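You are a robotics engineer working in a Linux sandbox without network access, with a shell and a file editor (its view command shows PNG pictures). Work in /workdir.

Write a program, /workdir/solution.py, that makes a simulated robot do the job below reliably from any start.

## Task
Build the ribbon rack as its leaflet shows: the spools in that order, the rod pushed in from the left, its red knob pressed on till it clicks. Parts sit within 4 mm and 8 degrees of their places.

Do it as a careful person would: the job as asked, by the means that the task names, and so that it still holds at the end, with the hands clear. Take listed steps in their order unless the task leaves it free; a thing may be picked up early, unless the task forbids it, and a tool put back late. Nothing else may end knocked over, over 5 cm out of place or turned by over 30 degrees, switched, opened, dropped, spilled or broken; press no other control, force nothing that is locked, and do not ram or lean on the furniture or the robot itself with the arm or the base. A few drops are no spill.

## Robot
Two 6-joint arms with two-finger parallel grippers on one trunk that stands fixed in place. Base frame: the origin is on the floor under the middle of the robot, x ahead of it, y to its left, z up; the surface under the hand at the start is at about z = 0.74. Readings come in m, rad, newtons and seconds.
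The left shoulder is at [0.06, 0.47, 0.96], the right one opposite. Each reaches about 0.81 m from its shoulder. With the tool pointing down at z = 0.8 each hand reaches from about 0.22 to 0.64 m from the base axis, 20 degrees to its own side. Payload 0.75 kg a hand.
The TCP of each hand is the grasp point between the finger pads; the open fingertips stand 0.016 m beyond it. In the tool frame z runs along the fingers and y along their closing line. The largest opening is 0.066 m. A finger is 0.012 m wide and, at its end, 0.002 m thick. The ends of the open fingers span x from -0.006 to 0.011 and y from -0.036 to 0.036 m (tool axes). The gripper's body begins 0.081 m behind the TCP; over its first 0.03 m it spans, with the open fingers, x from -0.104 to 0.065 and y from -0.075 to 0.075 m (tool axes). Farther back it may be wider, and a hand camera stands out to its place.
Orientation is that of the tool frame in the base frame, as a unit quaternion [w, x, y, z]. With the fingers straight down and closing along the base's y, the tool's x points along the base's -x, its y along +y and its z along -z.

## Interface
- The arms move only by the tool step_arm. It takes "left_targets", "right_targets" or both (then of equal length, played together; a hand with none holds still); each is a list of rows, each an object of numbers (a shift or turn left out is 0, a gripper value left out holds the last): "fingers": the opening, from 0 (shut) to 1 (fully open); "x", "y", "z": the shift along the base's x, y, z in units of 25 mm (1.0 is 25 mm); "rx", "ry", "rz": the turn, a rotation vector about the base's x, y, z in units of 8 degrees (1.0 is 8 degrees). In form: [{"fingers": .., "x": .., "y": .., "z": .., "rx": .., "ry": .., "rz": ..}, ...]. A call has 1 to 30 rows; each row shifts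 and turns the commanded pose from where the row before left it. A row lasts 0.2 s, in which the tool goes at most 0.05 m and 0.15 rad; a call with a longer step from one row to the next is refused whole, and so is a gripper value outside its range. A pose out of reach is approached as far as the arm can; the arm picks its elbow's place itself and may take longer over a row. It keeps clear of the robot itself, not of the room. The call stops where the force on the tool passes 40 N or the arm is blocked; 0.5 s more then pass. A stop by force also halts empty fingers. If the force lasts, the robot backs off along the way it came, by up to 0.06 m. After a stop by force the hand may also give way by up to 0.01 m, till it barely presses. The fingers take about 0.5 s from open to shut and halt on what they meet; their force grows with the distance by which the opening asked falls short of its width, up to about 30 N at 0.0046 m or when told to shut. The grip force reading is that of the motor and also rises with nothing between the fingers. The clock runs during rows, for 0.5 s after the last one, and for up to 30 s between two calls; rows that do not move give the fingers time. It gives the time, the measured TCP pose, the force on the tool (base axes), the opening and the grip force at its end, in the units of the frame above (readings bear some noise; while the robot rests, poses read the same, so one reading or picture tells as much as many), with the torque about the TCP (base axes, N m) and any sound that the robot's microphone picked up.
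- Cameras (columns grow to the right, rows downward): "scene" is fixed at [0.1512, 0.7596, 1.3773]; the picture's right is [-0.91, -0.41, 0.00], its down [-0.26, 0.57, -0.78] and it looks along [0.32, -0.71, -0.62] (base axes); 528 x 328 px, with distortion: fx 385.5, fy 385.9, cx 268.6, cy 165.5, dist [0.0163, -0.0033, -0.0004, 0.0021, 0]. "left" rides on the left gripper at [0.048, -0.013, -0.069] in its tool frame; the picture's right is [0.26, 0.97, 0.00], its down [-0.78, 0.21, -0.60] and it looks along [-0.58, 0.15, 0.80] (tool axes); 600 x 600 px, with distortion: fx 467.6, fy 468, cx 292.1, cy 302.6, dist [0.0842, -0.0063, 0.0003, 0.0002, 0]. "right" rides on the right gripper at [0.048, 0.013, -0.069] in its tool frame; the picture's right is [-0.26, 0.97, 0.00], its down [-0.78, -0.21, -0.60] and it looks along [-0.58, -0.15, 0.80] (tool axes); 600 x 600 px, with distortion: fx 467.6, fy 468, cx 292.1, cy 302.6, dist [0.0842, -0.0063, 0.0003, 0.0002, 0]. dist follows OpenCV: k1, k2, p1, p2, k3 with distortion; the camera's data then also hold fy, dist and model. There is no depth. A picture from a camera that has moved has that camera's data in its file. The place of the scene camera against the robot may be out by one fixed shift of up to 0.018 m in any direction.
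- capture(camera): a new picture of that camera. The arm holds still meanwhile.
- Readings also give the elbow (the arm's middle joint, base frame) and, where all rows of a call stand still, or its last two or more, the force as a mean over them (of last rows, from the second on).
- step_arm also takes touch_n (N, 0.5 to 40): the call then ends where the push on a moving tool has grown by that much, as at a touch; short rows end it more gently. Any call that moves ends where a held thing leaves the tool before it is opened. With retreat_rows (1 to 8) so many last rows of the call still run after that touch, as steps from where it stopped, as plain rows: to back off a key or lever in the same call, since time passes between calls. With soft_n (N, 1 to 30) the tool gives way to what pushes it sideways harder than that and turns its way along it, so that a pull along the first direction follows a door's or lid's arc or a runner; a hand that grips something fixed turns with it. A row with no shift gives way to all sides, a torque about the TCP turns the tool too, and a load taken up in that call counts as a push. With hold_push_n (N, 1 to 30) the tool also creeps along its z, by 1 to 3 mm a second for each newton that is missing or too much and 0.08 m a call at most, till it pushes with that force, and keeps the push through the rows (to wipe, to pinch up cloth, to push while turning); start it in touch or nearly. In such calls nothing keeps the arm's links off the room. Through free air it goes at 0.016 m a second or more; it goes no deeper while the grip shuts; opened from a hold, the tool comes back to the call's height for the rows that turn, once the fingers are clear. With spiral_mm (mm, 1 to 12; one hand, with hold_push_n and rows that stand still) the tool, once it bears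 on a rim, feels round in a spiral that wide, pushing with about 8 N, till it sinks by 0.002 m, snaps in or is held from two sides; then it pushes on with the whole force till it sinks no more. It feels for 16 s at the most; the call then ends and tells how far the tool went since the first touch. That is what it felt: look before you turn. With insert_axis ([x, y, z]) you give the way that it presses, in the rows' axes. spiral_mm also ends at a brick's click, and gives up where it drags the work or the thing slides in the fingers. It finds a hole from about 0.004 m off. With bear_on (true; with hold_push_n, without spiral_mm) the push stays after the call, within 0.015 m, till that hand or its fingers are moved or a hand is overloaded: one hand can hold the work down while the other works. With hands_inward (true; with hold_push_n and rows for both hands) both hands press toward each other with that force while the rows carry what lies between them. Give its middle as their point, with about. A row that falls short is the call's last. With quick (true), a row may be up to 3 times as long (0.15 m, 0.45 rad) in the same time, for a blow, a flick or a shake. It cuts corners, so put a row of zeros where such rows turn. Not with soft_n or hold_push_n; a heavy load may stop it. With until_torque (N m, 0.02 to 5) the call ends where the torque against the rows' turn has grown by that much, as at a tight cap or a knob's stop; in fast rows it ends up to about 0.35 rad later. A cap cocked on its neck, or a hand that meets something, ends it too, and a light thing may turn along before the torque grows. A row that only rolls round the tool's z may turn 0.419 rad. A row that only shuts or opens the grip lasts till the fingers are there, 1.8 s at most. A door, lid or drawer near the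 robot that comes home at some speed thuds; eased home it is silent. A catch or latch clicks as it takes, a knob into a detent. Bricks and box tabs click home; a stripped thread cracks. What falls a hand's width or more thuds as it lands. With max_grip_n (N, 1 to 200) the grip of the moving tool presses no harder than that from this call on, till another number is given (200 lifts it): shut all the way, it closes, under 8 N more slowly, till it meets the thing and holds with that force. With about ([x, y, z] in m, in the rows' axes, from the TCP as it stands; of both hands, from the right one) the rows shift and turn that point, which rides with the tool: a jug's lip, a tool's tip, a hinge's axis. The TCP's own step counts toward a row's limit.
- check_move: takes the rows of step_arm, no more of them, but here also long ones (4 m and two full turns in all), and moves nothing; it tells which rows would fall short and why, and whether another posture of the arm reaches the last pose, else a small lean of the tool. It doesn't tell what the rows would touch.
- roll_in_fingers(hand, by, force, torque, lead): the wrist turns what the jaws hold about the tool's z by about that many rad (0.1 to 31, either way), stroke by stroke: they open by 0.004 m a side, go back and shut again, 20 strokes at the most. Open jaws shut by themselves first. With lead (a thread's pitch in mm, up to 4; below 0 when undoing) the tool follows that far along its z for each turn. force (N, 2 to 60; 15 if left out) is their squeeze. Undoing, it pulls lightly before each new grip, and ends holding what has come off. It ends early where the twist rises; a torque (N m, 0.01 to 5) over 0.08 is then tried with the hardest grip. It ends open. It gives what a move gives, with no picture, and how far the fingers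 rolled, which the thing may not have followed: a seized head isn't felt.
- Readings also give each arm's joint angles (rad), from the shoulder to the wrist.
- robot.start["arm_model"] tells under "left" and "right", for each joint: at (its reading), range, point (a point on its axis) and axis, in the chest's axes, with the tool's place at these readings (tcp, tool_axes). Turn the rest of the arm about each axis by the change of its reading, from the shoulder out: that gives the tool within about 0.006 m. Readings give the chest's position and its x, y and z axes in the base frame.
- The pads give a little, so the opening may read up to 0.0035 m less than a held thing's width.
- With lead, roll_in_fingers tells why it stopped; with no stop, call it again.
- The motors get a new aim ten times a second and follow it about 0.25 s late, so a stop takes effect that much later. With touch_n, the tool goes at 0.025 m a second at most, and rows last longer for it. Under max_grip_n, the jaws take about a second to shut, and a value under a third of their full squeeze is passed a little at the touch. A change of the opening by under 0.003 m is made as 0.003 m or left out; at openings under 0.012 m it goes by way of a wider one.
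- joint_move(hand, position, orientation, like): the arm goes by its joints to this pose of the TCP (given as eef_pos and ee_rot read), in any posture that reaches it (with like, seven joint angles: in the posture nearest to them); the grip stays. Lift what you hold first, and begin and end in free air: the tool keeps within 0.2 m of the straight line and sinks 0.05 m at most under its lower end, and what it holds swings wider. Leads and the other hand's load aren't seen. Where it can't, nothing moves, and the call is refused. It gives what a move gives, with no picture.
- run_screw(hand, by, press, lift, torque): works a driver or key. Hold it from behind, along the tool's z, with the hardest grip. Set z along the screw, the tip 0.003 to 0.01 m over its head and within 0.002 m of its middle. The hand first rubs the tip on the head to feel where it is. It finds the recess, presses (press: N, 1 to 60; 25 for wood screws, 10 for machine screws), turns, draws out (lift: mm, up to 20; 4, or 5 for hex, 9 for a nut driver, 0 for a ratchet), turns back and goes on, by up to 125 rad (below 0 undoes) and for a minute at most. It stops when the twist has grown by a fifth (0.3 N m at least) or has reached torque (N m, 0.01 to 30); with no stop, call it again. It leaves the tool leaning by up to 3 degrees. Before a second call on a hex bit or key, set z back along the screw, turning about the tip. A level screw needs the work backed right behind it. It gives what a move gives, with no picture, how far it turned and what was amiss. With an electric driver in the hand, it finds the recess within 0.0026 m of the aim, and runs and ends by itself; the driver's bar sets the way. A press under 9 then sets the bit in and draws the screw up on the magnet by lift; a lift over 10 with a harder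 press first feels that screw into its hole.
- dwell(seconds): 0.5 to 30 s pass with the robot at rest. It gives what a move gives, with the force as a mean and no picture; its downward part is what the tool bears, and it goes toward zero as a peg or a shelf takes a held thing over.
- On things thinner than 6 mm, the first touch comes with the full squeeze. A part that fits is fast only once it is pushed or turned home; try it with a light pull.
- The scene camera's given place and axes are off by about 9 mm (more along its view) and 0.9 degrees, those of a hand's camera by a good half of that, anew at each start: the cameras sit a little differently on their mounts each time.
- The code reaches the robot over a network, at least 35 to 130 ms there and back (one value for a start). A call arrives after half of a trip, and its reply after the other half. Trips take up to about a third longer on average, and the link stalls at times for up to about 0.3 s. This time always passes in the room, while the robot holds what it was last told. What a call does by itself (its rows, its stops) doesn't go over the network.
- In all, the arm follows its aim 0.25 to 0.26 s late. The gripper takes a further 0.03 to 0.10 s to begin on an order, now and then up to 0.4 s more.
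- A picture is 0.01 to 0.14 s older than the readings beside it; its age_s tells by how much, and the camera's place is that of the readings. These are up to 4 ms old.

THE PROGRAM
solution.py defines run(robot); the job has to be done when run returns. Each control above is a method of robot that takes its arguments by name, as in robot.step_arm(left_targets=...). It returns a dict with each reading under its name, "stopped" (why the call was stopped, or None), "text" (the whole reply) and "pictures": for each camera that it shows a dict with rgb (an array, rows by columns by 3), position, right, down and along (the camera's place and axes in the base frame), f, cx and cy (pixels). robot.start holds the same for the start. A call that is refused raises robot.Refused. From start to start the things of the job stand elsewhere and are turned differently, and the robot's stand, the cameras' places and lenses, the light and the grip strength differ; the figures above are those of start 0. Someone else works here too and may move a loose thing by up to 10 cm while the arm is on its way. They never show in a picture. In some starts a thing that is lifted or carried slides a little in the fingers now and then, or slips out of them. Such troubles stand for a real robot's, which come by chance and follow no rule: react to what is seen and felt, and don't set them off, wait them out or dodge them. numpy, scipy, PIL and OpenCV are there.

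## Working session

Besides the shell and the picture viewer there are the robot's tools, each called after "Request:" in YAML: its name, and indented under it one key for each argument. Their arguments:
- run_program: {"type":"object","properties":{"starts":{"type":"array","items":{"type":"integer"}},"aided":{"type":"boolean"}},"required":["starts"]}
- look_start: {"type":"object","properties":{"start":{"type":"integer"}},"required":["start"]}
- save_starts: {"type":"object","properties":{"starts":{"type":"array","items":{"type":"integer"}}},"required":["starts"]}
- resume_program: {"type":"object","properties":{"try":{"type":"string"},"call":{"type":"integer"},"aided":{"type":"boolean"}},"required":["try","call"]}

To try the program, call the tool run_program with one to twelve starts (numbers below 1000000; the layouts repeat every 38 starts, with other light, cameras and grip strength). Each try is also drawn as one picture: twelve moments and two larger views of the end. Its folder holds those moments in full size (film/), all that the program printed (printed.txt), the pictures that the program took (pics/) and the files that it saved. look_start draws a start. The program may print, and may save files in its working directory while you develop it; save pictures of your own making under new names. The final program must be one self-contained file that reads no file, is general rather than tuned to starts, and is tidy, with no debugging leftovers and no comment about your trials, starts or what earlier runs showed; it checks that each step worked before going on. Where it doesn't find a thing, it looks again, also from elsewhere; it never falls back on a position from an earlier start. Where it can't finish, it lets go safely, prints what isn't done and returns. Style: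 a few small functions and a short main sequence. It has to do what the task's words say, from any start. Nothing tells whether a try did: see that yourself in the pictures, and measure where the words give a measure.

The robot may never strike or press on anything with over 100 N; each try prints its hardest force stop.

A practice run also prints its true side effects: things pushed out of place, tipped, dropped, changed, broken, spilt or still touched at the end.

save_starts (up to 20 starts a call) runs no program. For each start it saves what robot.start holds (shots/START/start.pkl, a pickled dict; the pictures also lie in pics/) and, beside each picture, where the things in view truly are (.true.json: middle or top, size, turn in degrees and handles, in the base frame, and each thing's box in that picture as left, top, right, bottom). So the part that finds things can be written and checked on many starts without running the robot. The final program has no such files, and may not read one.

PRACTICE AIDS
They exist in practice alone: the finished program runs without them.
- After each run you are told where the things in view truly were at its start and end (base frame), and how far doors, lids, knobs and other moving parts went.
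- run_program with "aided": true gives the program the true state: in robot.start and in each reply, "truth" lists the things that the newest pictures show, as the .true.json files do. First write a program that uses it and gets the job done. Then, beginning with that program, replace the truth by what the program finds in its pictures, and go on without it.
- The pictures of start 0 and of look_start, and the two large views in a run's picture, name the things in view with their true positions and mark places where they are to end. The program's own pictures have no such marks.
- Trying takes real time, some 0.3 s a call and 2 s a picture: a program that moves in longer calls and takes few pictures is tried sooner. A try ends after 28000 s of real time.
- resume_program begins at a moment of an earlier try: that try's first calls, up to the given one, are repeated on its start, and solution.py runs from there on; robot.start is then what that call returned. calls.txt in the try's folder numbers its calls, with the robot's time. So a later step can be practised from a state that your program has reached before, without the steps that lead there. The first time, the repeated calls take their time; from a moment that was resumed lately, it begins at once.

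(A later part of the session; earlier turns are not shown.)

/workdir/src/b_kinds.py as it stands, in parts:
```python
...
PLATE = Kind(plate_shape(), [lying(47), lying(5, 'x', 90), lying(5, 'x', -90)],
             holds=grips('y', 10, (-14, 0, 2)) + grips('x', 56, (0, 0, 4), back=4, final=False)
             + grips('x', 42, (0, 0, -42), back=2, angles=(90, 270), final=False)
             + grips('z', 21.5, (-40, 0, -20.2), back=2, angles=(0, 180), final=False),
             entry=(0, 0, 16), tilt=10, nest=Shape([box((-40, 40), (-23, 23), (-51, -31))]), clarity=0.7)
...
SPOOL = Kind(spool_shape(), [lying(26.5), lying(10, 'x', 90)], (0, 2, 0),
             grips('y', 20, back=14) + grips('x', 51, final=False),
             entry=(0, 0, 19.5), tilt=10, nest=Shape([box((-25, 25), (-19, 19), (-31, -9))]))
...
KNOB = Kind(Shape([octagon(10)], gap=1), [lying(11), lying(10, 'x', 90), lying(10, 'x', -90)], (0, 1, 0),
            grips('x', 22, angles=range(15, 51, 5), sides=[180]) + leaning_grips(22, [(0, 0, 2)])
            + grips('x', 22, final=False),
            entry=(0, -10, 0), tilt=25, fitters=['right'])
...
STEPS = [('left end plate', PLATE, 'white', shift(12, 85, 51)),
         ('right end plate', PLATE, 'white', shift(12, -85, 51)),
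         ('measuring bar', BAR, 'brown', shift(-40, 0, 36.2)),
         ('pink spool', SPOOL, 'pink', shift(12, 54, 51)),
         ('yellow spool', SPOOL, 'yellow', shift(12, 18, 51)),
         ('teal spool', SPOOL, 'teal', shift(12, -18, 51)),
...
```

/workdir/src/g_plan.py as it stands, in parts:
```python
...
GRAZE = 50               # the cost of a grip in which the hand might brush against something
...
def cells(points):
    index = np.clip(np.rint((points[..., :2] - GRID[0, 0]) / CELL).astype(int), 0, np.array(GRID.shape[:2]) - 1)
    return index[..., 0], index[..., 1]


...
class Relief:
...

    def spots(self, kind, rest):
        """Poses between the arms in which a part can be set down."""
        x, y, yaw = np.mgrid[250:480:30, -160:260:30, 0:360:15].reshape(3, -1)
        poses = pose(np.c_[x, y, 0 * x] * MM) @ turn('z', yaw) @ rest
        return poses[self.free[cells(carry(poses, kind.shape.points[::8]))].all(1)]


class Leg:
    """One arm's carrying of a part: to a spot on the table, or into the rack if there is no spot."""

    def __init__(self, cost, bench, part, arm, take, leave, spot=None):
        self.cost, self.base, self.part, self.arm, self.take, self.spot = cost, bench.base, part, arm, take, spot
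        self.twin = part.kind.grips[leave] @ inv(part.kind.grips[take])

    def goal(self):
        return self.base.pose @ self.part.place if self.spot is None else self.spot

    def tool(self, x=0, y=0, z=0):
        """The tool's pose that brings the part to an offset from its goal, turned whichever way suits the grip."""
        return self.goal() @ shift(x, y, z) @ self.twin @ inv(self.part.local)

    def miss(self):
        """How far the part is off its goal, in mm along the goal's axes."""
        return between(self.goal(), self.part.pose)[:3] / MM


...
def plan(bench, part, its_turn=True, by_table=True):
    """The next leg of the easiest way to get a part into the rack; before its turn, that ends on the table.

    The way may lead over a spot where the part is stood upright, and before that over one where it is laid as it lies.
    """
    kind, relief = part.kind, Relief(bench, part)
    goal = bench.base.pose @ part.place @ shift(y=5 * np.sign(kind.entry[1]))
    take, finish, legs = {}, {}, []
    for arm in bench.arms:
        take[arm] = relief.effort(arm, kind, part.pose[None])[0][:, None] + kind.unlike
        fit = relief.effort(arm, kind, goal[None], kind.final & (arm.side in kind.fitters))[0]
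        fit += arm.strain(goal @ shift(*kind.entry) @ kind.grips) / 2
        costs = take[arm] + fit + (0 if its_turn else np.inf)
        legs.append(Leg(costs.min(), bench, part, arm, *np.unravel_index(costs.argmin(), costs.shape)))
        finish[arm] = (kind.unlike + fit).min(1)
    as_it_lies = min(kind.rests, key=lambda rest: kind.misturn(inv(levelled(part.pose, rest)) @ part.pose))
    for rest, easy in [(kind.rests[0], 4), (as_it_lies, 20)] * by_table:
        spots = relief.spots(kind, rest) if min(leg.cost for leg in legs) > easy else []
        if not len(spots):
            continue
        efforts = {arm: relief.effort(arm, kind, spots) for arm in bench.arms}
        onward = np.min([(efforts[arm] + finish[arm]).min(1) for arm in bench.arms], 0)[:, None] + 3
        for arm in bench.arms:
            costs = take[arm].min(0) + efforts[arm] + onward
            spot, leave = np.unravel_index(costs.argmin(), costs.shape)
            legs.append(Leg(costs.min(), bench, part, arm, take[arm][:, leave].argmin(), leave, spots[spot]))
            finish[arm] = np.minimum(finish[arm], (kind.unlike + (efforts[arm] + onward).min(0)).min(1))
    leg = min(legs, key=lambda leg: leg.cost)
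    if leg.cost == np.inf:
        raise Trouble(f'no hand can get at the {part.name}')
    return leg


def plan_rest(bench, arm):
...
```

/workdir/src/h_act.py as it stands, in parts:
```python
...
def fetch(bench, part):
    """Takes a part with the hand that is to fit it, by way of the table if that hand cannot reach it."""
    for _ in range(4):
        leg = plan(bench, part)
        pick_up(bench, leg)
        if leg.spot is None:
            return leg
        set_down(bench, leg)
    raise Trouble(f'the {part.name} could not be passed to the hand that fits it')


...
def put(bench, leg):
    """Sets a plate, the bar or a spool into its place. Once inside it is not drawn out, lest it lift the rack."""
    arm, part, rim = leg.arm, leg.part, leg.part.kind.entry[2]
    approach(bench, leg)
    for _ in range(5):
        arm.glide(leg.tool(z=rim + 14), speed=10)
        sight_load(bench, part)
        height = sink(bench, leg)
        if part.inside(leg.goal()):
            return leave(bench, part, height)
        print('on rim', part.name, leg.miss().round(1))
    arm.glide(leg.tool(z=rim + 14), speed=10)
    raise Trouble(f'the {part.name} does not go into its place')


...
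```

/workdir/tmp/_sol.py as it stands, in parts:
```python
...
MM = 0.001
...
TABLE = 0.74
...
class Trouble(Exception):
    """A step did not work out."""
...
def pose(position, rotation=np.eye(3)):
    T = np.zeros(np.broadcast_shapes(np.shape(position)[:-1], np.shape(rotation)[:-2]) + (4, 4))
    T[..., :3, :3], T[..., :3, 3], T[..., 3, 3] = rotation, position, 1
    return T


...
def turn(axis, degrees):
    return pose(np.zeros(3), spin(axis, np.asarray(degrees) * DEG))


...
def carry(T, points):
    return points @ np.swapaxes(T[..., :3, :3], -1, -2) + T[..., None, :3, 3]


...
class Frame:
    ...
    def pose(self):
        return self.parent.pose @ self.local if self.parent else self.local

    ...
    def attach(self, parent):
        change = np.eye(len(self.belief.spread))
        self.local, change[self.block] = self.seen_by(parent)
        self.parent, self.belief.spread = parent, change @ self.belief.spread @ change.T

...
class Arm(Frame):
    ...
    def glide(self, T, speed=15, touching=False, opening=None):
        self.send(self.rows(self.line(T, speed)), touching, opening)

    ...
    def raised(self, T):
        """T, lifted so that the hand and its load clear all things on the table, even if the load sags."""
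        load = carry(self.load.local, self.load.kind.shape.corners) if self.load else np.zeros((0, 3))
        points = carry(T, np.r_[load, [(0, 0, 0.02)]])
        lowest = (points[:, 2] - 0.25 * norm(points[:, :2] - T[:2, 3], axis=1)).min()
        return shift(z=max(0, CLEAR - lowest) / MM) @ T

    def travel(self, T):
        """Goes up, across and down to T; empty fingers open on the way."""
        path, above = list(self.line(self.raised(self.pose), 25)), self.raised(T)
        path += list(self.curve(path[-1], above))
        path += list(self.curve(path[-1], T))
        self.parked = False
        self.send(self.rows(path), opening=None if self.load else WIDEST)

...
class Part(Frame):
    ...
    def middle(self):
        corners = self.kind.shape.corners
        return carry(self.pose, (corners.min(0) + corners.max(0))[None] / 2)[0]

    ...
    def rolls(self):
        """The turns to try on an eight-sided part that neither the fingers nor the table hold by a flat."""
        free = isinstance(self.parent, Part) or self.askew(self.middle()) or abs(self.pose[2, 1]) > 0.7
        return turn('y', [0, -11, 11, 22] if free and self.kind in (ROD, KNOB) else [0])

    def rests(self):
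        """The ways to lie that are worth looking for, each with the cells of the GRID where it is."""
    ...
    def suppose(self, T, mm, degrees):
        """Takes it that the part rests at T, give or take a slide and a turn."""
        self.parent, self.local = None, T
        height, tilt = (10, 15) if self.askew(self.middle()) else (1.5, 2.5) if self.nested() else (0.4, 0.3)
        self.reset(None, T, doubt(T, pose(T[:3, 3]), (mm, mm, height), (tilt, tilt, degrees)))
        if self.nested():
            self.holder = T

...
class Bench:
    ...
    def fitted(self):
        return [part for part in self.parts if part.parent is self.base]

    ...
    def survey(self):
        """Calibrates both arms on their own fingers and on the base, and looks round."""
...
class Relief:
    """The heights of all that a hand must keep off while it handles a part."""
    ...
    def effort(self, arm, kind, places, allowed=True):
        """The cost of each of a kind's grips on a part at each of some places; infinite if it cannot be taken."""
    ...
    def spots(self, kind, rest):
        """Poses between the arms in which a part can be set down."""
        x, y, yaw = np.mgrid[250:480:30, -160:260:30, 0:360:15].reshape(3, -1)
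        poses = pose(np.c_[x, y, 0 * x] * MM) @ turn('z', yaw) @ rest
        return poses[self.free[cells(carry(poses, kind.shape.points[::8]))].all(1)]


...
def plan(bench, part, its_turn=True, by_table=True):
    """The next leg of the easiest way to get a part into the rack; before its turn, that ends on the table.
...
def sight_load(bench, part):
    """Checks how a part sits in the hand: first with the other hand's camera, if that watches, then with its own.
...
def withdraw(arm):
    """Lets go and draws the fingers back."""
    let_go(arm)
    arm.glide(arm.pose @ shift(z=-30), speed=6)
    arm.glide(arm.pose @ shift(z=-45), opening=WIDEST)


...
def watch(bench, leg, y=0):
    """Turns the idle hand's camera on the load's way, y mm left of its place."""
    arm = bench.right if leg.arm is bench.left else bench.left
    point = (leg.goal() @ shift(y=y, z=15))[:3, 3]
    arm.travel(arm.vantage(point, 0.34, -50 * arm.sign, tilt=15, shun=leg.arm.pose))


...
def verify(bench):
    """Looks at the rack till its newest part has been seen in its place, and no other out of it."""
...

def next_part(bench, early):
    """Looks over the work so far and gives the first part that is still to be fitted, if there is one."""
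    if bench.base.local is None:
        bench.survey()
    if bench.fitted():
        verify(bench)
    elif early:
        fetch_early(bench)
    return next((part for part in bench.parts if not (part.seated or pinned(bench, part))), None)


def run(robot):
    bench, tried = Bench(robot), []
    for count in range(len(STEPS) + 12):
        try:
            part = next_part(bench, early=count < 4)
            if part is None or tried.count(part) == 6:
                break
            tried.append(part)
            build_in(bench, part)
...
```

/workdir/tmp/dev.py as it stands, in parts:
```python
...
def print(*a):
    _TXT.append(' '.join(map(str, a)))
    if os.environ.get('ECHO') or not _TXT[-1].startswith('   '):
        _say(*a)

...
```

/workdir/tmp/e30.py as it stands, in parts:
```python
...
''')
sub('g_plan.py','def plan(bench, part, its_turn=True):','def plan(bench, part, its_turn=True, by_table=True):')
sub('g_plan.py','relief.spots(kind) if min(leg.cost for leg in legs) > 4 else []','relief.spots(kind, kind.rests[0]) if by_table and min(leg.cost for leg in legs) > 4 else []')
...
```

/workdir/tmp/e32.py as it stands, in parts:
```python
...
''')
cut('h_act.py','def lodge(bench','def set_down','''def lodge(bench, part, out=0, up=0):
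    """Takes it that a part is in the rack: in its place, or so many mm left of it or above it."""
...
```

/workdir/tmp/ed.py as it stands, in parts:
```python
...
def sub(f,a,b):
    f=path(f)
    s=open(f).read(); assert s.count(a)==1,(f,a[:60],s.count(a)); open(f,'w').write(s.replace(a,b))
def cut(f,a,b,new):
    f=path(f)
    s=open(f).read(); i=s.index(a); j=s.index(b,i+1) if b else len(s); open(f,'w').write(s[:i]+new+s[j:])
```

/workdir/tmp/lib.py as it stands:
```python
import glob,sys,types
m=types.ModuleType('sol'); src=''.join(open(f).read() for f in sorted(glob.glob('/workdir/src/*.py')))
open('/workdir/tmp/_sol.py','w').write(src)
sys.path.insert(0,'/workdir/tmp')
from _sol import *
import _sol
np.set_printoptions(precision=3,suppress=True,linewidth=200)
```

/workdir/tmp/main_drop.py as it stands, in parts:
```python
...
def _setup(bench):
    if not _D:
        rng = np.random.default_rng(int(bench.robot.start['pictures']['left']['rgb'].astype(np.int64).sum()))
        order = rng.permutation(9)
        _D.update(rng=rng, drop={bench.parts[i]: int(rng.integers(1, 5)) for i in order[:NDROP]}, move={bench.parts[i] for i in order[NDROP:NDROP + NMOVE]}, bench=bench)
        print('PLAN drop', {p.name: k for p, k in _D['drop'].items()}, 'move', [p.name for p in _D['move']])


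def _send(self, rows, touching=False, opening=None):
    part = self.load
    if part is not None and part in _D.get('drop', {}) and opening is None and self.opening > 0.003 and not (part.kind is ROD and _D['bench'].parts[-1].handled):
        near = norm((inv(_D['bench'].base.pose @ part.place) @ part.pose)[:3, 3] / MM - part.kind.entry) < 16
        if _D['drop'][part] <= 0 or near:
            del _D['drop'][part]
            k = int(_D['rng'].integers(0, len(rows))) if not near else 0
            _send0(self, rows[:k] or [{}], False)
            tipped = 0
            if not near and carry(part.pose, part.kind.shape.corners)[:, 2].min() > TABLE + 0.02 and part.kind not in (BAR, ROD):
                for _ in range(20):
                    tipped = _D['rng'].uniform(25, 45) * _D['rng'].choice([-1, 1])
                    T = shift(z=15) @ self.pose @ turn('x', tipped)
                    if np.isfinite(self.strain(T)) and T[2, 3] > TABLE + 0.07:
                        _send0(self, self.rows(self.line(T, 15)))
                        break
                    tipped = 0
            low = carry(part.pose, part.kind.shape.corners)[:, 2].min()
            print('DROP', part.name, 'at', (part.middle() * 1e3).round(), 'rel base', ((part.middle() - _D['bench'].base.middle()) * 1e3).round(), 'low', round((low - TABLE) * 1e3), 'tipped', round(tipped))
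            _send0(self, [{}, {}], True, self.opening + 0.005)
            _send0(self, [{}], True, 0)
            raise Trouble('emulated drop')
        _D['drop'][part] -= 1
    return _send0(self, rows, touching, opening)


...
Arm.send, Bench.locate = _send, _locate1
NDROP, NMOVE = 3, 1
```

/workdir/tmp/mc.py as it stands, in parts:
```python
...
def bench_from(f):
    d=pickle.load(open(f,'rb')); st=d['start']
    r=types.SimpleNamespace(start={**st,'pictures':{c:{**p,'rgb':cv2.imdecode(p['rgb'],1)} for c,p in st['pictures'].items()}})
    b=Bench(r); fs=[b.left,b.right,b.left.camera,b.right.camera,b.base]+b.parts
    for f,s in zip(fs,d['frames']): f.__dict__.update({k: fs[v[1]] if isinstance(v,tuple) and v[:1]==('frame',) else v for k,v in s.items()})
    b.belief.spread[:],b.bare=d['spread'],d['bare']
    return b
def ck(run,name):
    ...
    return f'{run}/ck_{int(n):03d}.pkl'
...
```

```bash
cd /workdir/tmp && cat > mc2.py <<'EOF'
from mc import *
ims=[]
for run,p in (('3071',(323,-108)),('3073',(324,-118))):
    b=bench_from(ck('/workdir/runs/041_start'+run,STEPS[1][0])); part=b.parts[1]; part.handled=True
    for k in (1,2):
      for yaw in range(0,360,60):
        T=turn('z',yaw)@PLATE.rests[k]; part.suppose(T,1,1); T=pose((np.r_[p,0]*MM-part.middle())*(1,1,0))@T; part.suppose(T,1,1)
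        rel=Relief(b,part)
        take=[rel.effort(a,PLATE,part.pose[None]).min().round(1) for a in b.arms]
        try: c=plan(b,part).cost
        except Trouble: c=None
        print(run,k,yaw,take,len(rel.spots(PLATE,PLATE.rests[0])),len(rel.spots(PLATE,PLATE.rests[k])),c)
    im=np.dstack([rel.free*255.,(rel.known-TABLE)*2000,b.bare*100.]).clip(0,255).astype(np.uint8)
    ims.append(cv2.resize(im[::-1,::-1],None,fx=2,fy=2))
cv2.imwrite('a.png',np.vstack(ims))
EOF
python3 mc2.py
```

```text
3071 1 0 [np.float64(4.2), np.float64(1.9)] 164 4 None
3071 1 60 [np.float64(3.9), np.float64(1.5)] 164 4 None
3071 1 120 [np.float64(inf), np.float64(0.2)] 164 4 None
3071 1 180 [np.float64(3.6), np.float64(0.2)] 164 4 16.564616137071795
3071 1 240 [np.float64(inf), np.float64(0.2)] 164 4 None
3071 1 300 [np.float64(inf), np.float64(2.1)] 164 4 None
3071 2 0 [np.float64(inf), np.float64(2.2)] 164 2 None
3071 2 60 [np.float64(3.7), np.float64(1.6)] 164 2 None
3071 2 120 [np.float64(inf), np.float64(0.2)] 164 2 None
3071 2 180 [np.float64(3.9), np.float64(0.2)] 164 2 16.92386469414224
3071 2 240 [np.float64(4.6), np.float64(0.2)] 164 2 None
3071 2 300 [np.float64(inf), np.float64(2.2)] 164 2 None
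3073 1 0 [np.float64(2.5), np.float64(0.2)] 183 56 21.04504485154168
3073 1 60 [np.float64(2.2), np.float64(0.2)] 183 56 20.123072125766168
3073 1 120 [np.float64(inf), np.float64(1.5)] 183 56 None
3073 1 180 [np.float64(1.7), np.float64(0.2)] 183 56 19.06855217893552
3073 1 240 [np.float64(inf), np.float64(0.2)] 183 56 None
3073 1 300 [np.float64(inf), np.float64(0.2)] 183 56 None
3073 2 0 [np.float64(1.9), np.float64(1.7)] 183 62 19.493550032823457
3073 2 60 [np.float64(4.1), np.float64(0.2)] 183 62 21.397453721695715
3073 2 120 [np.float64(inf), np.float64(0.2)] 183 62 None
3073 2 180 [np.float64(2.1), np.float64(0.2)] 183 62 19.829786536475087
3073 2 240 [np.float64(inf), np.float64(0.2)] 183 62 None
3073 2 300 [np.float64(inf), np.float64(0.2)] 183 62 None
```

View /workdir/tmp/a.png

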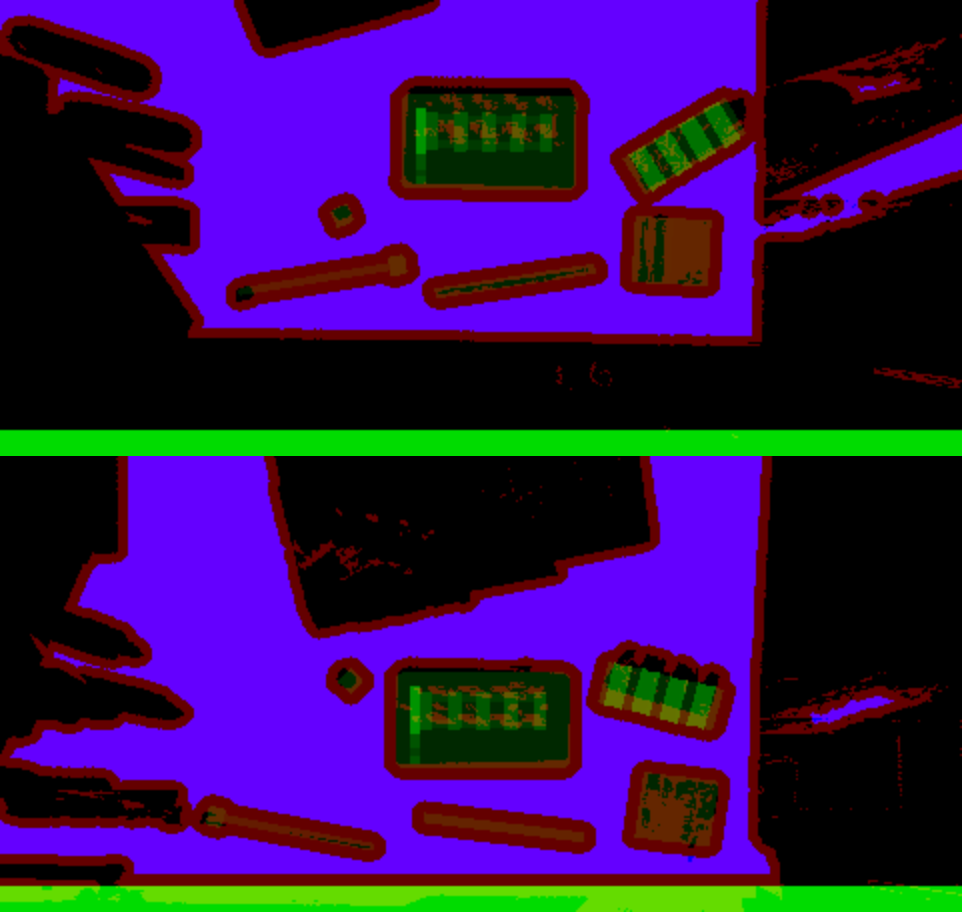

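```bash
cd /workdir/tmp && python3 - <<'EOF'
from ed import *
cut('g_plan.py','    def spots(self','class Leg','''    def spots(self, kind, rest):
        """Poses between the arms in which a part can be set down; one that lies flat is harder to find room for."""
        step, left = (30, 260) if rest is kind.rests[0] else (15, 360)
        x, y, yaw = np.mgrid[250:480:step, -160:left:step, 0:360:15].reshape(3, -1)
        poses = pose(np.c_[x, y, 0 * x] * MM) @ turn('z', yaw) @ rest
        poses = poses[self.free[cells(carry(poses, kind.shape.points[::8]))].all(1)]
        return poses if len(poses) < 2000 else poses[::7]


''')
sub('g_plan.py',"[(kind.rests[0], 4), (as_it_lies, 20)] * by_table","[(kind.rests[0], 4), (as_it_lies, 20), (as_it_lies, GRAZE)] * by_table")
sub('g_plan.py',"The way may lead over a spot where the part is stood upright, and before that over one where it is laid as it lies.","The way may lead over a spot where the part is stood upright, and before that over two where it is only shifted.")
sub('h_act.py',"""    for _ in range(4):
        leg = plan(bench, part)
        pick_up""","""    for _ in range(5):
        leg = plan(bench, part)
        pick_up""")
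EOF
(timeout 560 python3 mc.py "[5,8]" 2 > m2.txt 2>&1 &) ; timeout 500 python3 mc.py "[1,2,7]" 5; cat m2.txt
```

```text
right end plate [((1, 'shift'), 25), ((1, 'shift graze'), 1), ((1, 'upright'), 8), ((2, 'shift'), 21), ((2, 'upright'), 5)] time 2.3 max 5.4 mem 608
measuring bar [((0, 'direct'), 16), ((0, 'upright'), 1), ((1, 'shift'), 17), ((2, 'shift'), 26)] time 0.1 max 0.4 mem 608
rod [((0, 'direct'), 33), ((0, 'upright'), 22)] time 0.3 max 1.0 mem 608
   3071 teal spool 1 [ 496. -110.  750.] rel base [ -46. -150.  -13.]
   3074 teal spool 1 [546.  96. 750.] rel base [100.   9. -13.]
   3074 teal spool 1 [523. -65. 750.] rel base [  77. -152.  -13.]
   3077 teal spool 1 [488. -94. 750.] rel base [ -50. -139.  -13.]
teal spool [((0, 'direct'), 10), ((0, 'upright'), 4), ((1, 'NONE'), 4), ((1, 'shift'), 2), ((1, 'shift graze'), 1), ((1, 'upright'), 3)] time 2.1 max 4.7 mem 603
   3074 knob 1 [542.  75. 750.] rel base [ 96. -14. -13.]
   3077 knob 2 [560. -79. 750.] rel base [  21. -123.  -13.]
   3079 knob 2 [549. 118. 750.] rel base [ 58. 172. -13.]
knob [((0, 'direct'), 2), ((0, 'upright'), 9), ((1, 'NONE'), 1), ((1, 'shift'), 3), ((1, 'upright'), 3), ((2, 'NONE'), 2), ((2, 'direct'), 1), ((2, 'shift'), 2), ((2, 'shift graze'), 1)] time 3.7 max 7.2 mem 687
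```

```bash
cd /workdir/tmp && python3 - <<'EOF'
from ed import *
sub('g_plan.py',"""    take, finish, legs = {}, {}, []
""","""    rolls = turn('y', range(0, 360, 45) if kind in (SPOOL, KNOB) and abs(part.pose[2, 1]) > 0.7 else [0])
    take, finish, legs = {}, {}, []
""")
sub('g_plan.py',"take[arm] = relief.effort(arm, kind, part.pose[None])[0][:, None] + kind.unlike","take[arm] = relief.effort(arm, kind, part.pose @ rolls).min(0)[:, None] + kind.unlike")
sub('g_plan.py',"""        raise Trouble(f'no hand can get at the {part.name}')
    return leg
""","""        raise Trouble(f'no hand can get at the {part.name}')
    part.local = part.local @ rolls[relief.effort(leg.arm, kind, part.pose @ rolls)[:, leg.take].argmin()]
    return leg
""")
sub('g_plan.py',"""two where it is only shifted.
""","""two where it is only shifted.
    A round part that stands on its end can be taken from any side, so its frame is turned to the best one.
""")
EOF
cat > main_flat.py <<'EOF'
exec(open('/workdir/tmp/main_drop.py').read()) if False else None
EOF
python3 - <<'EOF'
s=open('/workdir/tmp/main_drop.py').read()
s=s.replace("order = rng.permutation(9)","order = [0, 3, 8]").replace("NDROP, NMOVE = 3, 1","NDROP, NMOVE = 3, 0").replace("rng.uniform(25, 45)","rng.uniform(38, 55)").replace("_D['rng'].uniform(25, 45)","_D['rng'].uniform(38, 55)").replace("int(rng.integers(1, 5))","int(rng.integers(1, 2))")
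s+='''

def next_part(bench, early):
    if bench.base.local is None:
        bench.survey()
    if bench.fitted():
        verify(bench)
    return next((part for part in [bench.parts[i] for i in (0, 3, 8)] if not part.seated), None)


def press(bench, leg):
    leg.arm.travel(leg.arm.raised(leg.tool(y=-45)))
    watch(bench, leg)
    print('KNOB held', sight_load(bench, leg.part))
    leg.arm.glide(leg.tool(y=-60, z=-38))
    withdraw(leg.arm)
    bench.parts[8].seated = True
    bench.parts[8].attach(None)
'''
open('/workdir/tmp/main_flat.py','w').write(s)
EOF
(timeout 280 python3 mc.py "[8]" 2 > m2.txt 2>&1 &) ; timeout 280 python3 mc.py "[5]" 3; sleep 20; cat m2.txt; cd .. && ./mk.sh tmp/main_flat.py
```

```text
teal spool [((0, 'direct'), 15), ((0, 'upright'), 6), ((1, 'shift'), 6), ((1, 'upright'), 9)] time 1.6 max 4.1 mem 597
knob [((0, 'direct'), 1), ((0, 'upright'), 7), ((1, 'shift'), 2), ((1, 'upright'), 6), ((2, 'direct'), 2), ((2, 'upright'), 6)] time 3.1 max 4.8 mem 675
2032 solution.py
```

Request:
run_program:
  starts: [3090,3093,3071,3073,3074,3077]
  aided: true

```text
start 3090: the program ran to its end; ended at 1045 s after 250 calls; force stops 0; side effects: rr cheek0 on the floor; picture: runs/043_start3090/film.png
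truly, at the start (base frame, m): end plate middle [0.309, -0.103, 0.779], turned -87.0 degrees; end plate middle [0.312, -0.151, 0.779], turned -87.0 degrees; measuring bar middle [0.299, 0.072, 0.749], turned -86.0 degrees; ribbon spool middle [0.487, -0.16, 0.771], turned 170.0 degrees; ribbon spool middle [0.499, -0.089, 0.771], turned 170.0 degrees; ribbon spool middle [0.48, -0.195, 0.771], turned 170.0 degrees; ribbon spool middle [0.493, -0.124, 0.771], turned 170.0 degrees; ribbon rod middle [0.312, 0.31, 0.748], turned 102.0 degrees; rod knob middle [0.509, 0.271, 0.751], turned 171.0 degrees; ribbon rack base middle [0.493, 0.095, 0.762], turned -90.0 degrees; slotted holder middle [0.329, -0.126, 0.75], turned -87.0 degrees; spool pin middle [0.385, 0.49, 0.781], turned 0.0 degrees; card reel holder middle [0.49, -0.142, 0.751], turned -100.0 degrees; cone holder middle [0.495, 0.485, 0.76], turned 0.0 degrees; ribbon rack leaflet middle [0.768, 0.188, 0.873], turned -77.0 degrees; pin holder middle [0.385, 0.53, 0.751], turned -90.0 degrees
truly, at the end (base frame, m): end plate middle [0.312, -0.152, 0.779], turned -86.0 degrees; measuring bar middle [0.3, 0.073, 0.749], turned -86.0 degrees; ribbon spool middle [0.487, -0.16, 0.771], turned 170.0 degrees; ribbon spool middle [0.499, -0.089, 0.771], turned 170.0 degrees; ribbon spool middle [0.48, -0.195, 0.771], turned 170.0 degrees; ribbon spool middle [0.493, -0.124, 0.771], turned 170.0 degrees; ribbon rod middle [0.312, 0.31, 0.748], turned 102.0 degrees; rod knob middle [0.509, 0.271, 0.751], turned 171.0 degrees; slotted holder middle [0.329, -0.127, 0.75], turned -86.0 degrees; card reel holder middle [0.49, -0.142, 0.751], turned -100.0 degrees; ribbon rack base middle [0.493, 0.095, 0.762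], turned -90.0 degrees; spool pin middle [0.385, 0.49, 0.781], turned 0.0 degrees; spool pin middle [0.385, 0.53, 0.781], turned 0.0 degrees; cone holder middle [0.495, 0.485, 0.76], turned 0.0 degrees; pin holder middle [0.385, 0.53, 0.751], turned -90.0 degrees
PLAN drop {'left end plate': 1, 'pink spool': 1, 'knob': 1} move []
DROP left end plate at [ 315. -117.  869.] rel base [-179. -215.  106.] low 99 tipped 43
!! 45 step_arm None ['heard: thud']
Trouble: emulated drop
Trouble: the left end plate was not found
Trouble: the left end plate was not found
Trouble: the left end plate was not found
Trouble: the left end plate was not found
Trouble: the left end plate was not found
Not seen in place: left end plate, right end plate, measuring bar, pink spool, yellow spool, teal spool, purple spool, rod, knob
calls 251 clock 1044.8 real 1667 cpu 540

start 3093: the program ran to its end; ended at 1262 s after 250 calls; force stops 0; side effects: rr cheek1 on the floor; picture: runs/043_start3093/film.png
truly, at the start (base frame, m): end plate middle [0.323, -0.099, 0.779], turned -71.0 degrees; end plate middle [0.339, -0.145, 0.779], turned -71.0 degrees; measuring bar middle [0.29, 0.07, 0.749], turned -114.0 degrees; ribbon spool middle [0.489, -0.078, 0.771], turned 173.0 degrees; ribbon spool middle [0.498, -0.007, 0.771], turned 173.0 degrees; ribbon spool middle [0.485, -0.114, 0.771], turned 173.0 degrees; ribbon spool middle [0.493, -0.042, 0.771], turned 173.0 degrees; ribbon rod middle [0.276, 0.348, 0.748], turned 89.0 degrees; rod knob middle [0.441, 0.301, 0.751], turned 173.0 degrees; slotted holder middle [0.349, -0.116, 0.75], turned -71.0 degrees; card reel holder middle [0.491, -0.06, 0.751], turned -97.0 degrees; ribbon rack base middle [0.443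, 0.145, 0.762], turned -90.0 degrees; ribbon rack leaflet middle [0.667, 0.048, 0.873], turned -93.0 degrees; spool pin middle [0.335, 0.54, 0.781], turned 0.0 degrees; cone holder middle [0.445, 0.535, 0.76], turned 0.0 degrees
truly, at the end (base frame, m): end plate middle [0.323, -0.1, 0.779], turned -71.0 degrees; end plate middle [0.222, -0.299, 0.005], turned 161.0 degrees; measuring bar middle [0.29, 0.07, 0.749], turned -114.0 degrees; ribbon spool middle [0.489, -0.078, 0.771], turned 173.0 degrees; ribbon spool middle [0.498, -0.007, 0.771], turned 173.0 degrees; ribbon spool middle [0.485, -0.114, 0.771], turned 173.0 degrees; ribbon spool middle [0.493, -0.042, 0.771], turned 173.0 degrees; ribbon rod middle [0.276, 0.348, 0.748], turned 89.0 degrees; rod knob middle [0.441, 0.301, 0.751], turned 173.0 degrees; slotted holder middle [0.349, -0.117, 0.75], turned -71.0 degrees; ribbon rack base middle [0.443, 0.145, 0.762], turned -90.0 degrees; card reel holder middle [0.491, -0.06, 0.751], turned -97.0 degrees; spool pin middle [0.335, 0.54, 0.781], turned 0.0 degrees; ribbon rack leaflet middle [0.667, 0.048, 0.873], turned -93.0 degrees; cone holder middle [0.445, 0.535, 0.76], turned 0.0 degrees; pin holder middle [0.335, 0.58, 0.751], turned -90.0 degrees
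PLAN drop {'left end plate': 1, 'pink spool': 1, 'knob': 1} move []
DROP left end plate at [ 347. -143.  918.] rel base [ -96. -286.  155.] low 152 tipped 51
!! 44 step_arm None ['heard: thud, thud']
Trouble: emulated drop
Trouble: the left end plate was not found
Trouble: the left end plate was not found
Trouble: the left end plate was not found
Trouble: the left end plate was not found
Trouble: the left end plate was not found
Not seen in place: left end plate, right end plate, measuring bar, pink spool, yellow spool, teal spool, purple spool, rod, knob
calls 251 clock 1262.2 real 1967 cpu 768

start 3071: the program ran to its end; ended at 1201 s after 259 calls; force stops 0; side effects: rr cheek1 on the floor; picture: runs/043_start3071/film.png
truly, at the start (base frame, m): end plate middle [0.391, -0.161, 0.779], turned -93.0 degrees; end plate middle [0.388, -0.209, 0.779], turned -93.0 degrees; measuring bar middle [0.366, 0.01, 0.749], turned 99.0 degrees; ribbon spool middle [0.55, -0.215, 0.771], turned -148.0 degrees; ribbon spool middle [0.512, -0.154, 0.771], turned -148.0 degrees; ribbon spool middle [0.569, -0.246, 0.771], turned -148.0 degrees; ribbon spool middle [0.531, -0.185, 0.771], turned -148.0 degrees; ribbon rod middle [0.371, 0.251, 0.748], turned 103.0 degrees; rod knob middle [0.449, 0.227, 0.751], turned -175.0 degrees; slotted holder middle [0.408, -0.186, 0.75], turned -93.0 degrees; ribbon rack base middle [0.543, 0.045, 0.762], turned -90.0 degrees; card reel holder middle [0.54, -0.2, 0.751], turned -58.0 degrees; spool pin middle [0.435, 0.44, 0.781], turned 0.0 degrees; spool pin middle [0.435, 0.48, 0.781], turned 0.0 degrees; cone holder middle [0.545, 0.435, 0.76], turned 0.0 degrees; pin holder middle [0.435, 0.48, 0.751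], turned -90.0 degrees
truly, at the end (base frame, m): end plate middle [0.39, -0.162, 0.779], turned -93.0 degrees; measuring bar middle [0.366, 0.01, 0.749], turned 99.0 degrees; ribbon spool middle [0.55, -0.215, 0.771], turned -148.0 degrees; ribbon spool middle [0.512, -0.154, 0.771], turned -148.0 degrees; ribbon spool middle [0.569, -0.246, 0.771], turned -148.0 degrees; ribbon spool middle [0.531, -0.185, 0.771], turned -148.0 degrees; ribbon rod middle [0.371, 0.251, 0.748], turned 103.0 degrees; rod knob middle [0.449, 0.227, 0.751], turned -175.0 degrees; slotted holder middle [0.408, -0.187, 0.75], turned -93.0 degrees; card reel holder middle [0.54, -0.2, 0.751], turned -58.0 degrees; spool pin middle [0.435, 0.44, 0.781], turned 0.0 degrees; spool pin middle [0.435, 0.48, 0.781], turned 0.0 degrees; ribbon rack base middle [0.543, 0.045, 0.762], turned -90.0 degrees; pin holder middle [0.435, 0.48, 0.751], turned -90.0 degrees; spool pin middle [0.435, 0.52, 0.781], turned 0.0 degrees; cone holder middle [0.545, 0.435, 0.76], turned 0.0 degrees
PLAN drop {'left end plate': 1, 'pink spool': 1, 'knob': 1} move []
DROP left end plate at [ 375. -148.  892.] rel base [-166. -189.  130.] low 116 tipped 0
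!! 43 step_arm None ['heard: thud']
Trouble: emulated drop
Trouble: the left end plate was not found
Trouble: the left end plate was not found
Trouble: the left end plate was not found
Trouble: the left end plate was not found
Trouble: the left end plate was not found
Not seen in place: left end plate, right end plate, measuring bar, pink spool, yellow spool, teal spool, purple spool, rod, knob
calls 260 clock 1200.9 real 2033 cpu 662

start 3073: the program ran to its end; ended at 878 s after 419 calls; force stops 0; side effects: none; picture: runs/043_start3073/film.png
truly, at the start (base frame, m): end plate middle [0.267, -0.172, 0.779], turned -97.0 degrees; end plate middle [0.26, -0.22, 0.779], turned -97.0 degrees; measuring bar middle [0.258, 0.019, 0.749], turned 84.0 degrees; ribbon spool middle [0.42, -0.193, 0.771], turned 167.0 degrees; ribbon spool middle [0.437, -0.123, 0.771], turned 167.0 degrees; ribbon spool middle [0.412, -0.228, 0.771], turned 167.0 degrees; ribbon spool middle [0.429, -0.158, 0.771], turned 167.0 degrees; ribbon rod middle [0.25, 0.284, 0.748], turned 81.0 degrees; rod knob middle [0.439, 0.213, 0.751], turned 118.0 degrees; card reel holder middle [0.424, -0.176, 0.751], turned -103.0 degrees; slotted holder middle [0.282, -0.198, 0.75], turned -97.0 degrees; ribbon rack base middle [0.393, 0.045, 0.762], turned -90.0 degrees; ribbon rack leaflet middle [0.64, 0.071, 0.873], turned -77.0 degrees; cone holder middle [0.395, 0.435, 0.76], turned 0.0 degrees
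truly, at the end (base frame, m): end plate middle [0.388, 0.129, 0.779], turned -91.0 degrees; end plate middle [0.26, -0.221, 0.779], turned -97.0 degrees; measuring bar middle [0.258, 0.019, 0.749], turned 84.0 degrees; ribbon spool middle [0.406, 0.098, 0.791], turned -1.0 degrees; ribbon spool middle [0.471, -0.136, 0.771], turned -28.0 degrees; ribbon spool middle [0.418, -0.231, 0.771], turned -28.0 degrees; ribbon spool middle [0.453, -0.167, 0.771], turned 154.0 degrees; ribbon rod middle [0.25, 0.284, 0.748], turned 81.0 degrees; rod knob middle [0.404, -0.117, 0.751], turned 0.0 degrees; slotted holder middle [0.281, -0.2, 0.75], turned -97.0 degrees; card reel holder middle [0.445, -0.184, 0.751], turned -118.0 degrees; ribbon rack base middle [0.394, 0.045, 0.762], turned -91.0 degrees; spool pin middle [0.285, 0.44, 0.781], turned 0.0 degrees; cone holder middle [0.395, 0.435, 0.76], turned 0.0 degrees; pin holder middle [0.285, 0.48, 0.751], turned -90.0 degrees; ribbon rack leaflet middle [0.639, 0.067, 0.873], turned -76.0 degrees
PLAN drop {'left end plate': 1, 'pink spool': 1, 'knob': 1} move []
DROP left end plate at [ 269. -121.  913.] rel base [-119. -167.  149.] low 142 tipped -40
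!! 43 step_arm None ['heard: thud']
Trouble: emulated drop
!! 50 step_arm None []
!! 72 step_arm stopped in row 7 (left hand): the held thing left the tool; the commanded pose is now the measured one ['stopped in row 7 (left hand): the held thing left the tool; the commanded pose is now the measured one']
Trouble: the left arm stopped: stopped in row 7 (left hand): the held thing left the tool; the commanded pose is now the measured one
DROP pink spool at [317. -96. 904.] rel base [ -71. -144.  140.] low 137 tipped -42
Trouble: emulated drop
DROP knob at [432. 104. 850.] rel base [41. 58. 87.] low 98 tipped 0
Trouble: emulated drop
!! 380 step_arm None []
!! 384 step_arm None []
KNOB held (np.True_, np.True_)
Not seen in place: right end plate, measuring bar, yellow spool, teal spool, purple spool, rod
calls 420 clock 877.6 real 1476 cpu 379

start 3074: the program ran to its end; ended at 735 s after 427 calls; force stops 0; side effects: none; picture: runs/043_start3074/film.png
truly, at the start (base frame, m): end plate middle [0.26, -0.044, 0.779], turned -83.0 degrees; end plate middle [0.266, -0.092, 0.779], turned -83.0 degrees; measuring bar middle [0.299, 0.09, 0.749], turned 59.0 degrees; ribbon spool middle [0.58, -0.026, 0.771], turned -176.0 degrees; ribbon spool middle [0.575, 0.046, 0.771], turned -176.0 degrees; ribbon spool middle [0.583, -0.062, 0.771], turned -176.0 degrees; ribbon spool middle [0.577, 0.01, 0.771], turned -176.0 degrees; ribbon rod middle [0.27, 0.304, 0.748], turned 88.0 degrees; rod knob middle [0.447, 0.244, 0.751], turned 160.0 degrees; slotted holder middle [0.282, -0.066, 0.75], turned -83.0 degrees; ribbon rack base middle [0.443, 0.095, 0.762], turned -90.0 degrees; cone holder middle [0.445, 0.485, 0.76], turned 0.0 degrees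; card reel holder middle [0.579, -0.008, 0.751], turned -86.0 degrees; pin holder middle [0.335, 0.53, 0.751], turned -90.0 degrees; cone holder middle [0.52, 0.535, 0.76], turned 0.0 degrees; cone holder middle [0.44, 0.565, 0.76], turned 0.0 degrees
truly, at the end (base frame, m): end plate middle [0.26, -0.043, 0.779], turned -83.0 degrees; end plate middle [0.438, 0.18, 0.779], turned -90.0 degrees; measuring bar middle [0.299, 0.09, 0.749], turned 59.0 degrees; ribbon spool middle [0.341, 0.074, 0.75], turned -130.0 degrees; ribbon spool middle [0.575, 0.044, 0.771], turned 3.0 degrees; ribbon spool middle [0.582, -0.064, 0.771], turned 1.0 degrees; ribbon spool middle [0.577, 0.008, 0.771], turned 3.0 degrees; ribbon rod middle [0.27, 0.304, 0.748], turned 88.0 degrees; slotted holder middle [0.281, -0.065, 0.75], turned -83.0 degrees; ribbon rack base middle [0.444, 0.095, 0.762], turned -90.0 degrees; spool pin middle [0.335, 0.49, 0.781], turned 0.0 degrees; spool pin middle [0.335, 0.53, 0.781], turned 0.0 degrees; cone holder middle [0.445, 0.485, 0.76], turned 0.0 degrees; card reel holder middle [0.579, -0.01, 0.751], turned -86.0 degrees; pin holder middle [0.335, 0.53, 0.751], turned -90.0 degrees; spool pin middle [0.335, 0.57, 0.781], turned 0.0 degrees
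PLAN drop {'left end plate': 1, 'pink spool': 1, 'knob': 1} move []
DROP left end plate at [ 262. -100.  911.] rel base [-183. -191.  148.] low 141 tipped -42
Trouble: emulated drop
DROP pink spool at [361.  20. 830.] rel base [-85. -70.  67.] low 64 tipped 48
Trouble: emulated drop
!! 207 step_arm None []
!! 209 step_arm None []
!! 211 step_arm None []
Trouble: the fingers did not get round the pink spool
Trouble: the pink spool is not where it was expected
!! 273 step_arm None []
!! 275 step_arm None []
!! 277 step_arm None []
Trouble: the fingers did not get round the pink spool
!! 326 step_arm None []
!! 328 step_arm None []
!! 330 step_arm None []
Trouble: the fingers did not get round the pink spool
!! 379 step_arm None []
!! 381 step_arm None []
!! 383 step_arm None []
Trouble: the fingers did not get round the pink spool
Not seen in place: right end plate, measuring bar, pink spool, yellow spool, teal spool, purple spool, rod, knob
calls 428 clock 734.7 real 1055 cpu 209

start 3077: the program ran to its end; ended at 725 s after 415 calls; force stops 0; side effects: none; picture: runs/043_start3077/film.png
truly, at the start (base frame, m): end plate middle [0.387, -0.129, 0.779], turned -101.0 degrees; end plate middle [0.378, -0.176, 0.779], turned -101.0 degrees; measuring bar middle [0.351, 0.19, 0.749], turned 96.0 degrees; ribbon spool middle [0.566, -0.218, 0.771], turned 162.0 degrees; ribbon spool middle [0.588, -0.15, 0.771], turned 162.0 degrees; ribbon spool middle [0.554, -0.252, 0.771], turned 162.0 degrees; ribbon spool middle [0.577, -0.184, 0.771], turned 162.0 degrees; ribbon rod middle [0.398, 0.248, 0.748], turned 93.0 degrees; rod knob middle [0.418, 0.094, 0.751], turned 158.0 degrees; slotted holder middle [0.4, -0.156, 0.75], turned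 -101.0 degrees; card reel holder middle [0.571, -0.201, 0.751], turned -108.0 degrees; ribbon rack base middle [0.543, 0.045, 0.762], turned -90.0 degrees
truly, at the end (base frame, m): end plate middle [0.536, 0.13, 0.779], turned -90.0 degrees; end plate middle [0.378, -0.176, 0.779], turned -100.0 degrees; measuring bar middle [0.349, 0.187, 0.745], turned 100.0 degrees; ribbon spool middle [0.555, 0.099, 0.791], turned -180.0 degrees; ribbon spool middle [0.615, -0.168, 0.771], turned -26.0 degrees; ribbon spool middle [0.567, -0.265, 0.771], turned 154.0 degrees; ribbon spool middle [0.599, -0.201, 0.771], turned -26.0 degrees; ribbon rod middle [0.394, 0.247, 0.748], turned 92.0 degrees; rod knob middle [0.56, -0.112, 0.751], turned 1.0 degrees; slotted holder middle [0.4, -0.155, 0.75], turned -100.0 degrees; ribbon rack base middle [0.543, 0.045, 0.762], turned -90.0 degrees; card reel holder middle [0.591, -0.217, 0.751], turned -116.0 degrees; pin holder middle [0.435, 0.48, 0.751], turned -90.0 degrees
PLAN drop {'left end plate': 1, 'pink spool': 1, 'knob': 1} move []
DROP left end plate at [362.  23. 915.] rel base [-177.  -22.  152.] low 147 tipped -47
!! 45 step_arm None ['heard: thud']
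Trouble: emulated drop
DROP pink spool at [426. -63. 910.] rel base [-112. -109.  147.] low 143 tipped -38
!! 167 step_arm None ['heard: thud']
Trouble: emulated drop
Trouble: the fingers did not get round the pink spool
DROP knob at [440. 145. 821.] rel base [-106.   99.   58.] low 69 tipped 41
Trouble: emulated drop
KNOB held (np.True_, np.True_)
Not seen in place: right end plate, measuring bar, yellow spool, teal spool, purple spool, rod
calls 416 clock 725.2 real 1168 cpu 232
```

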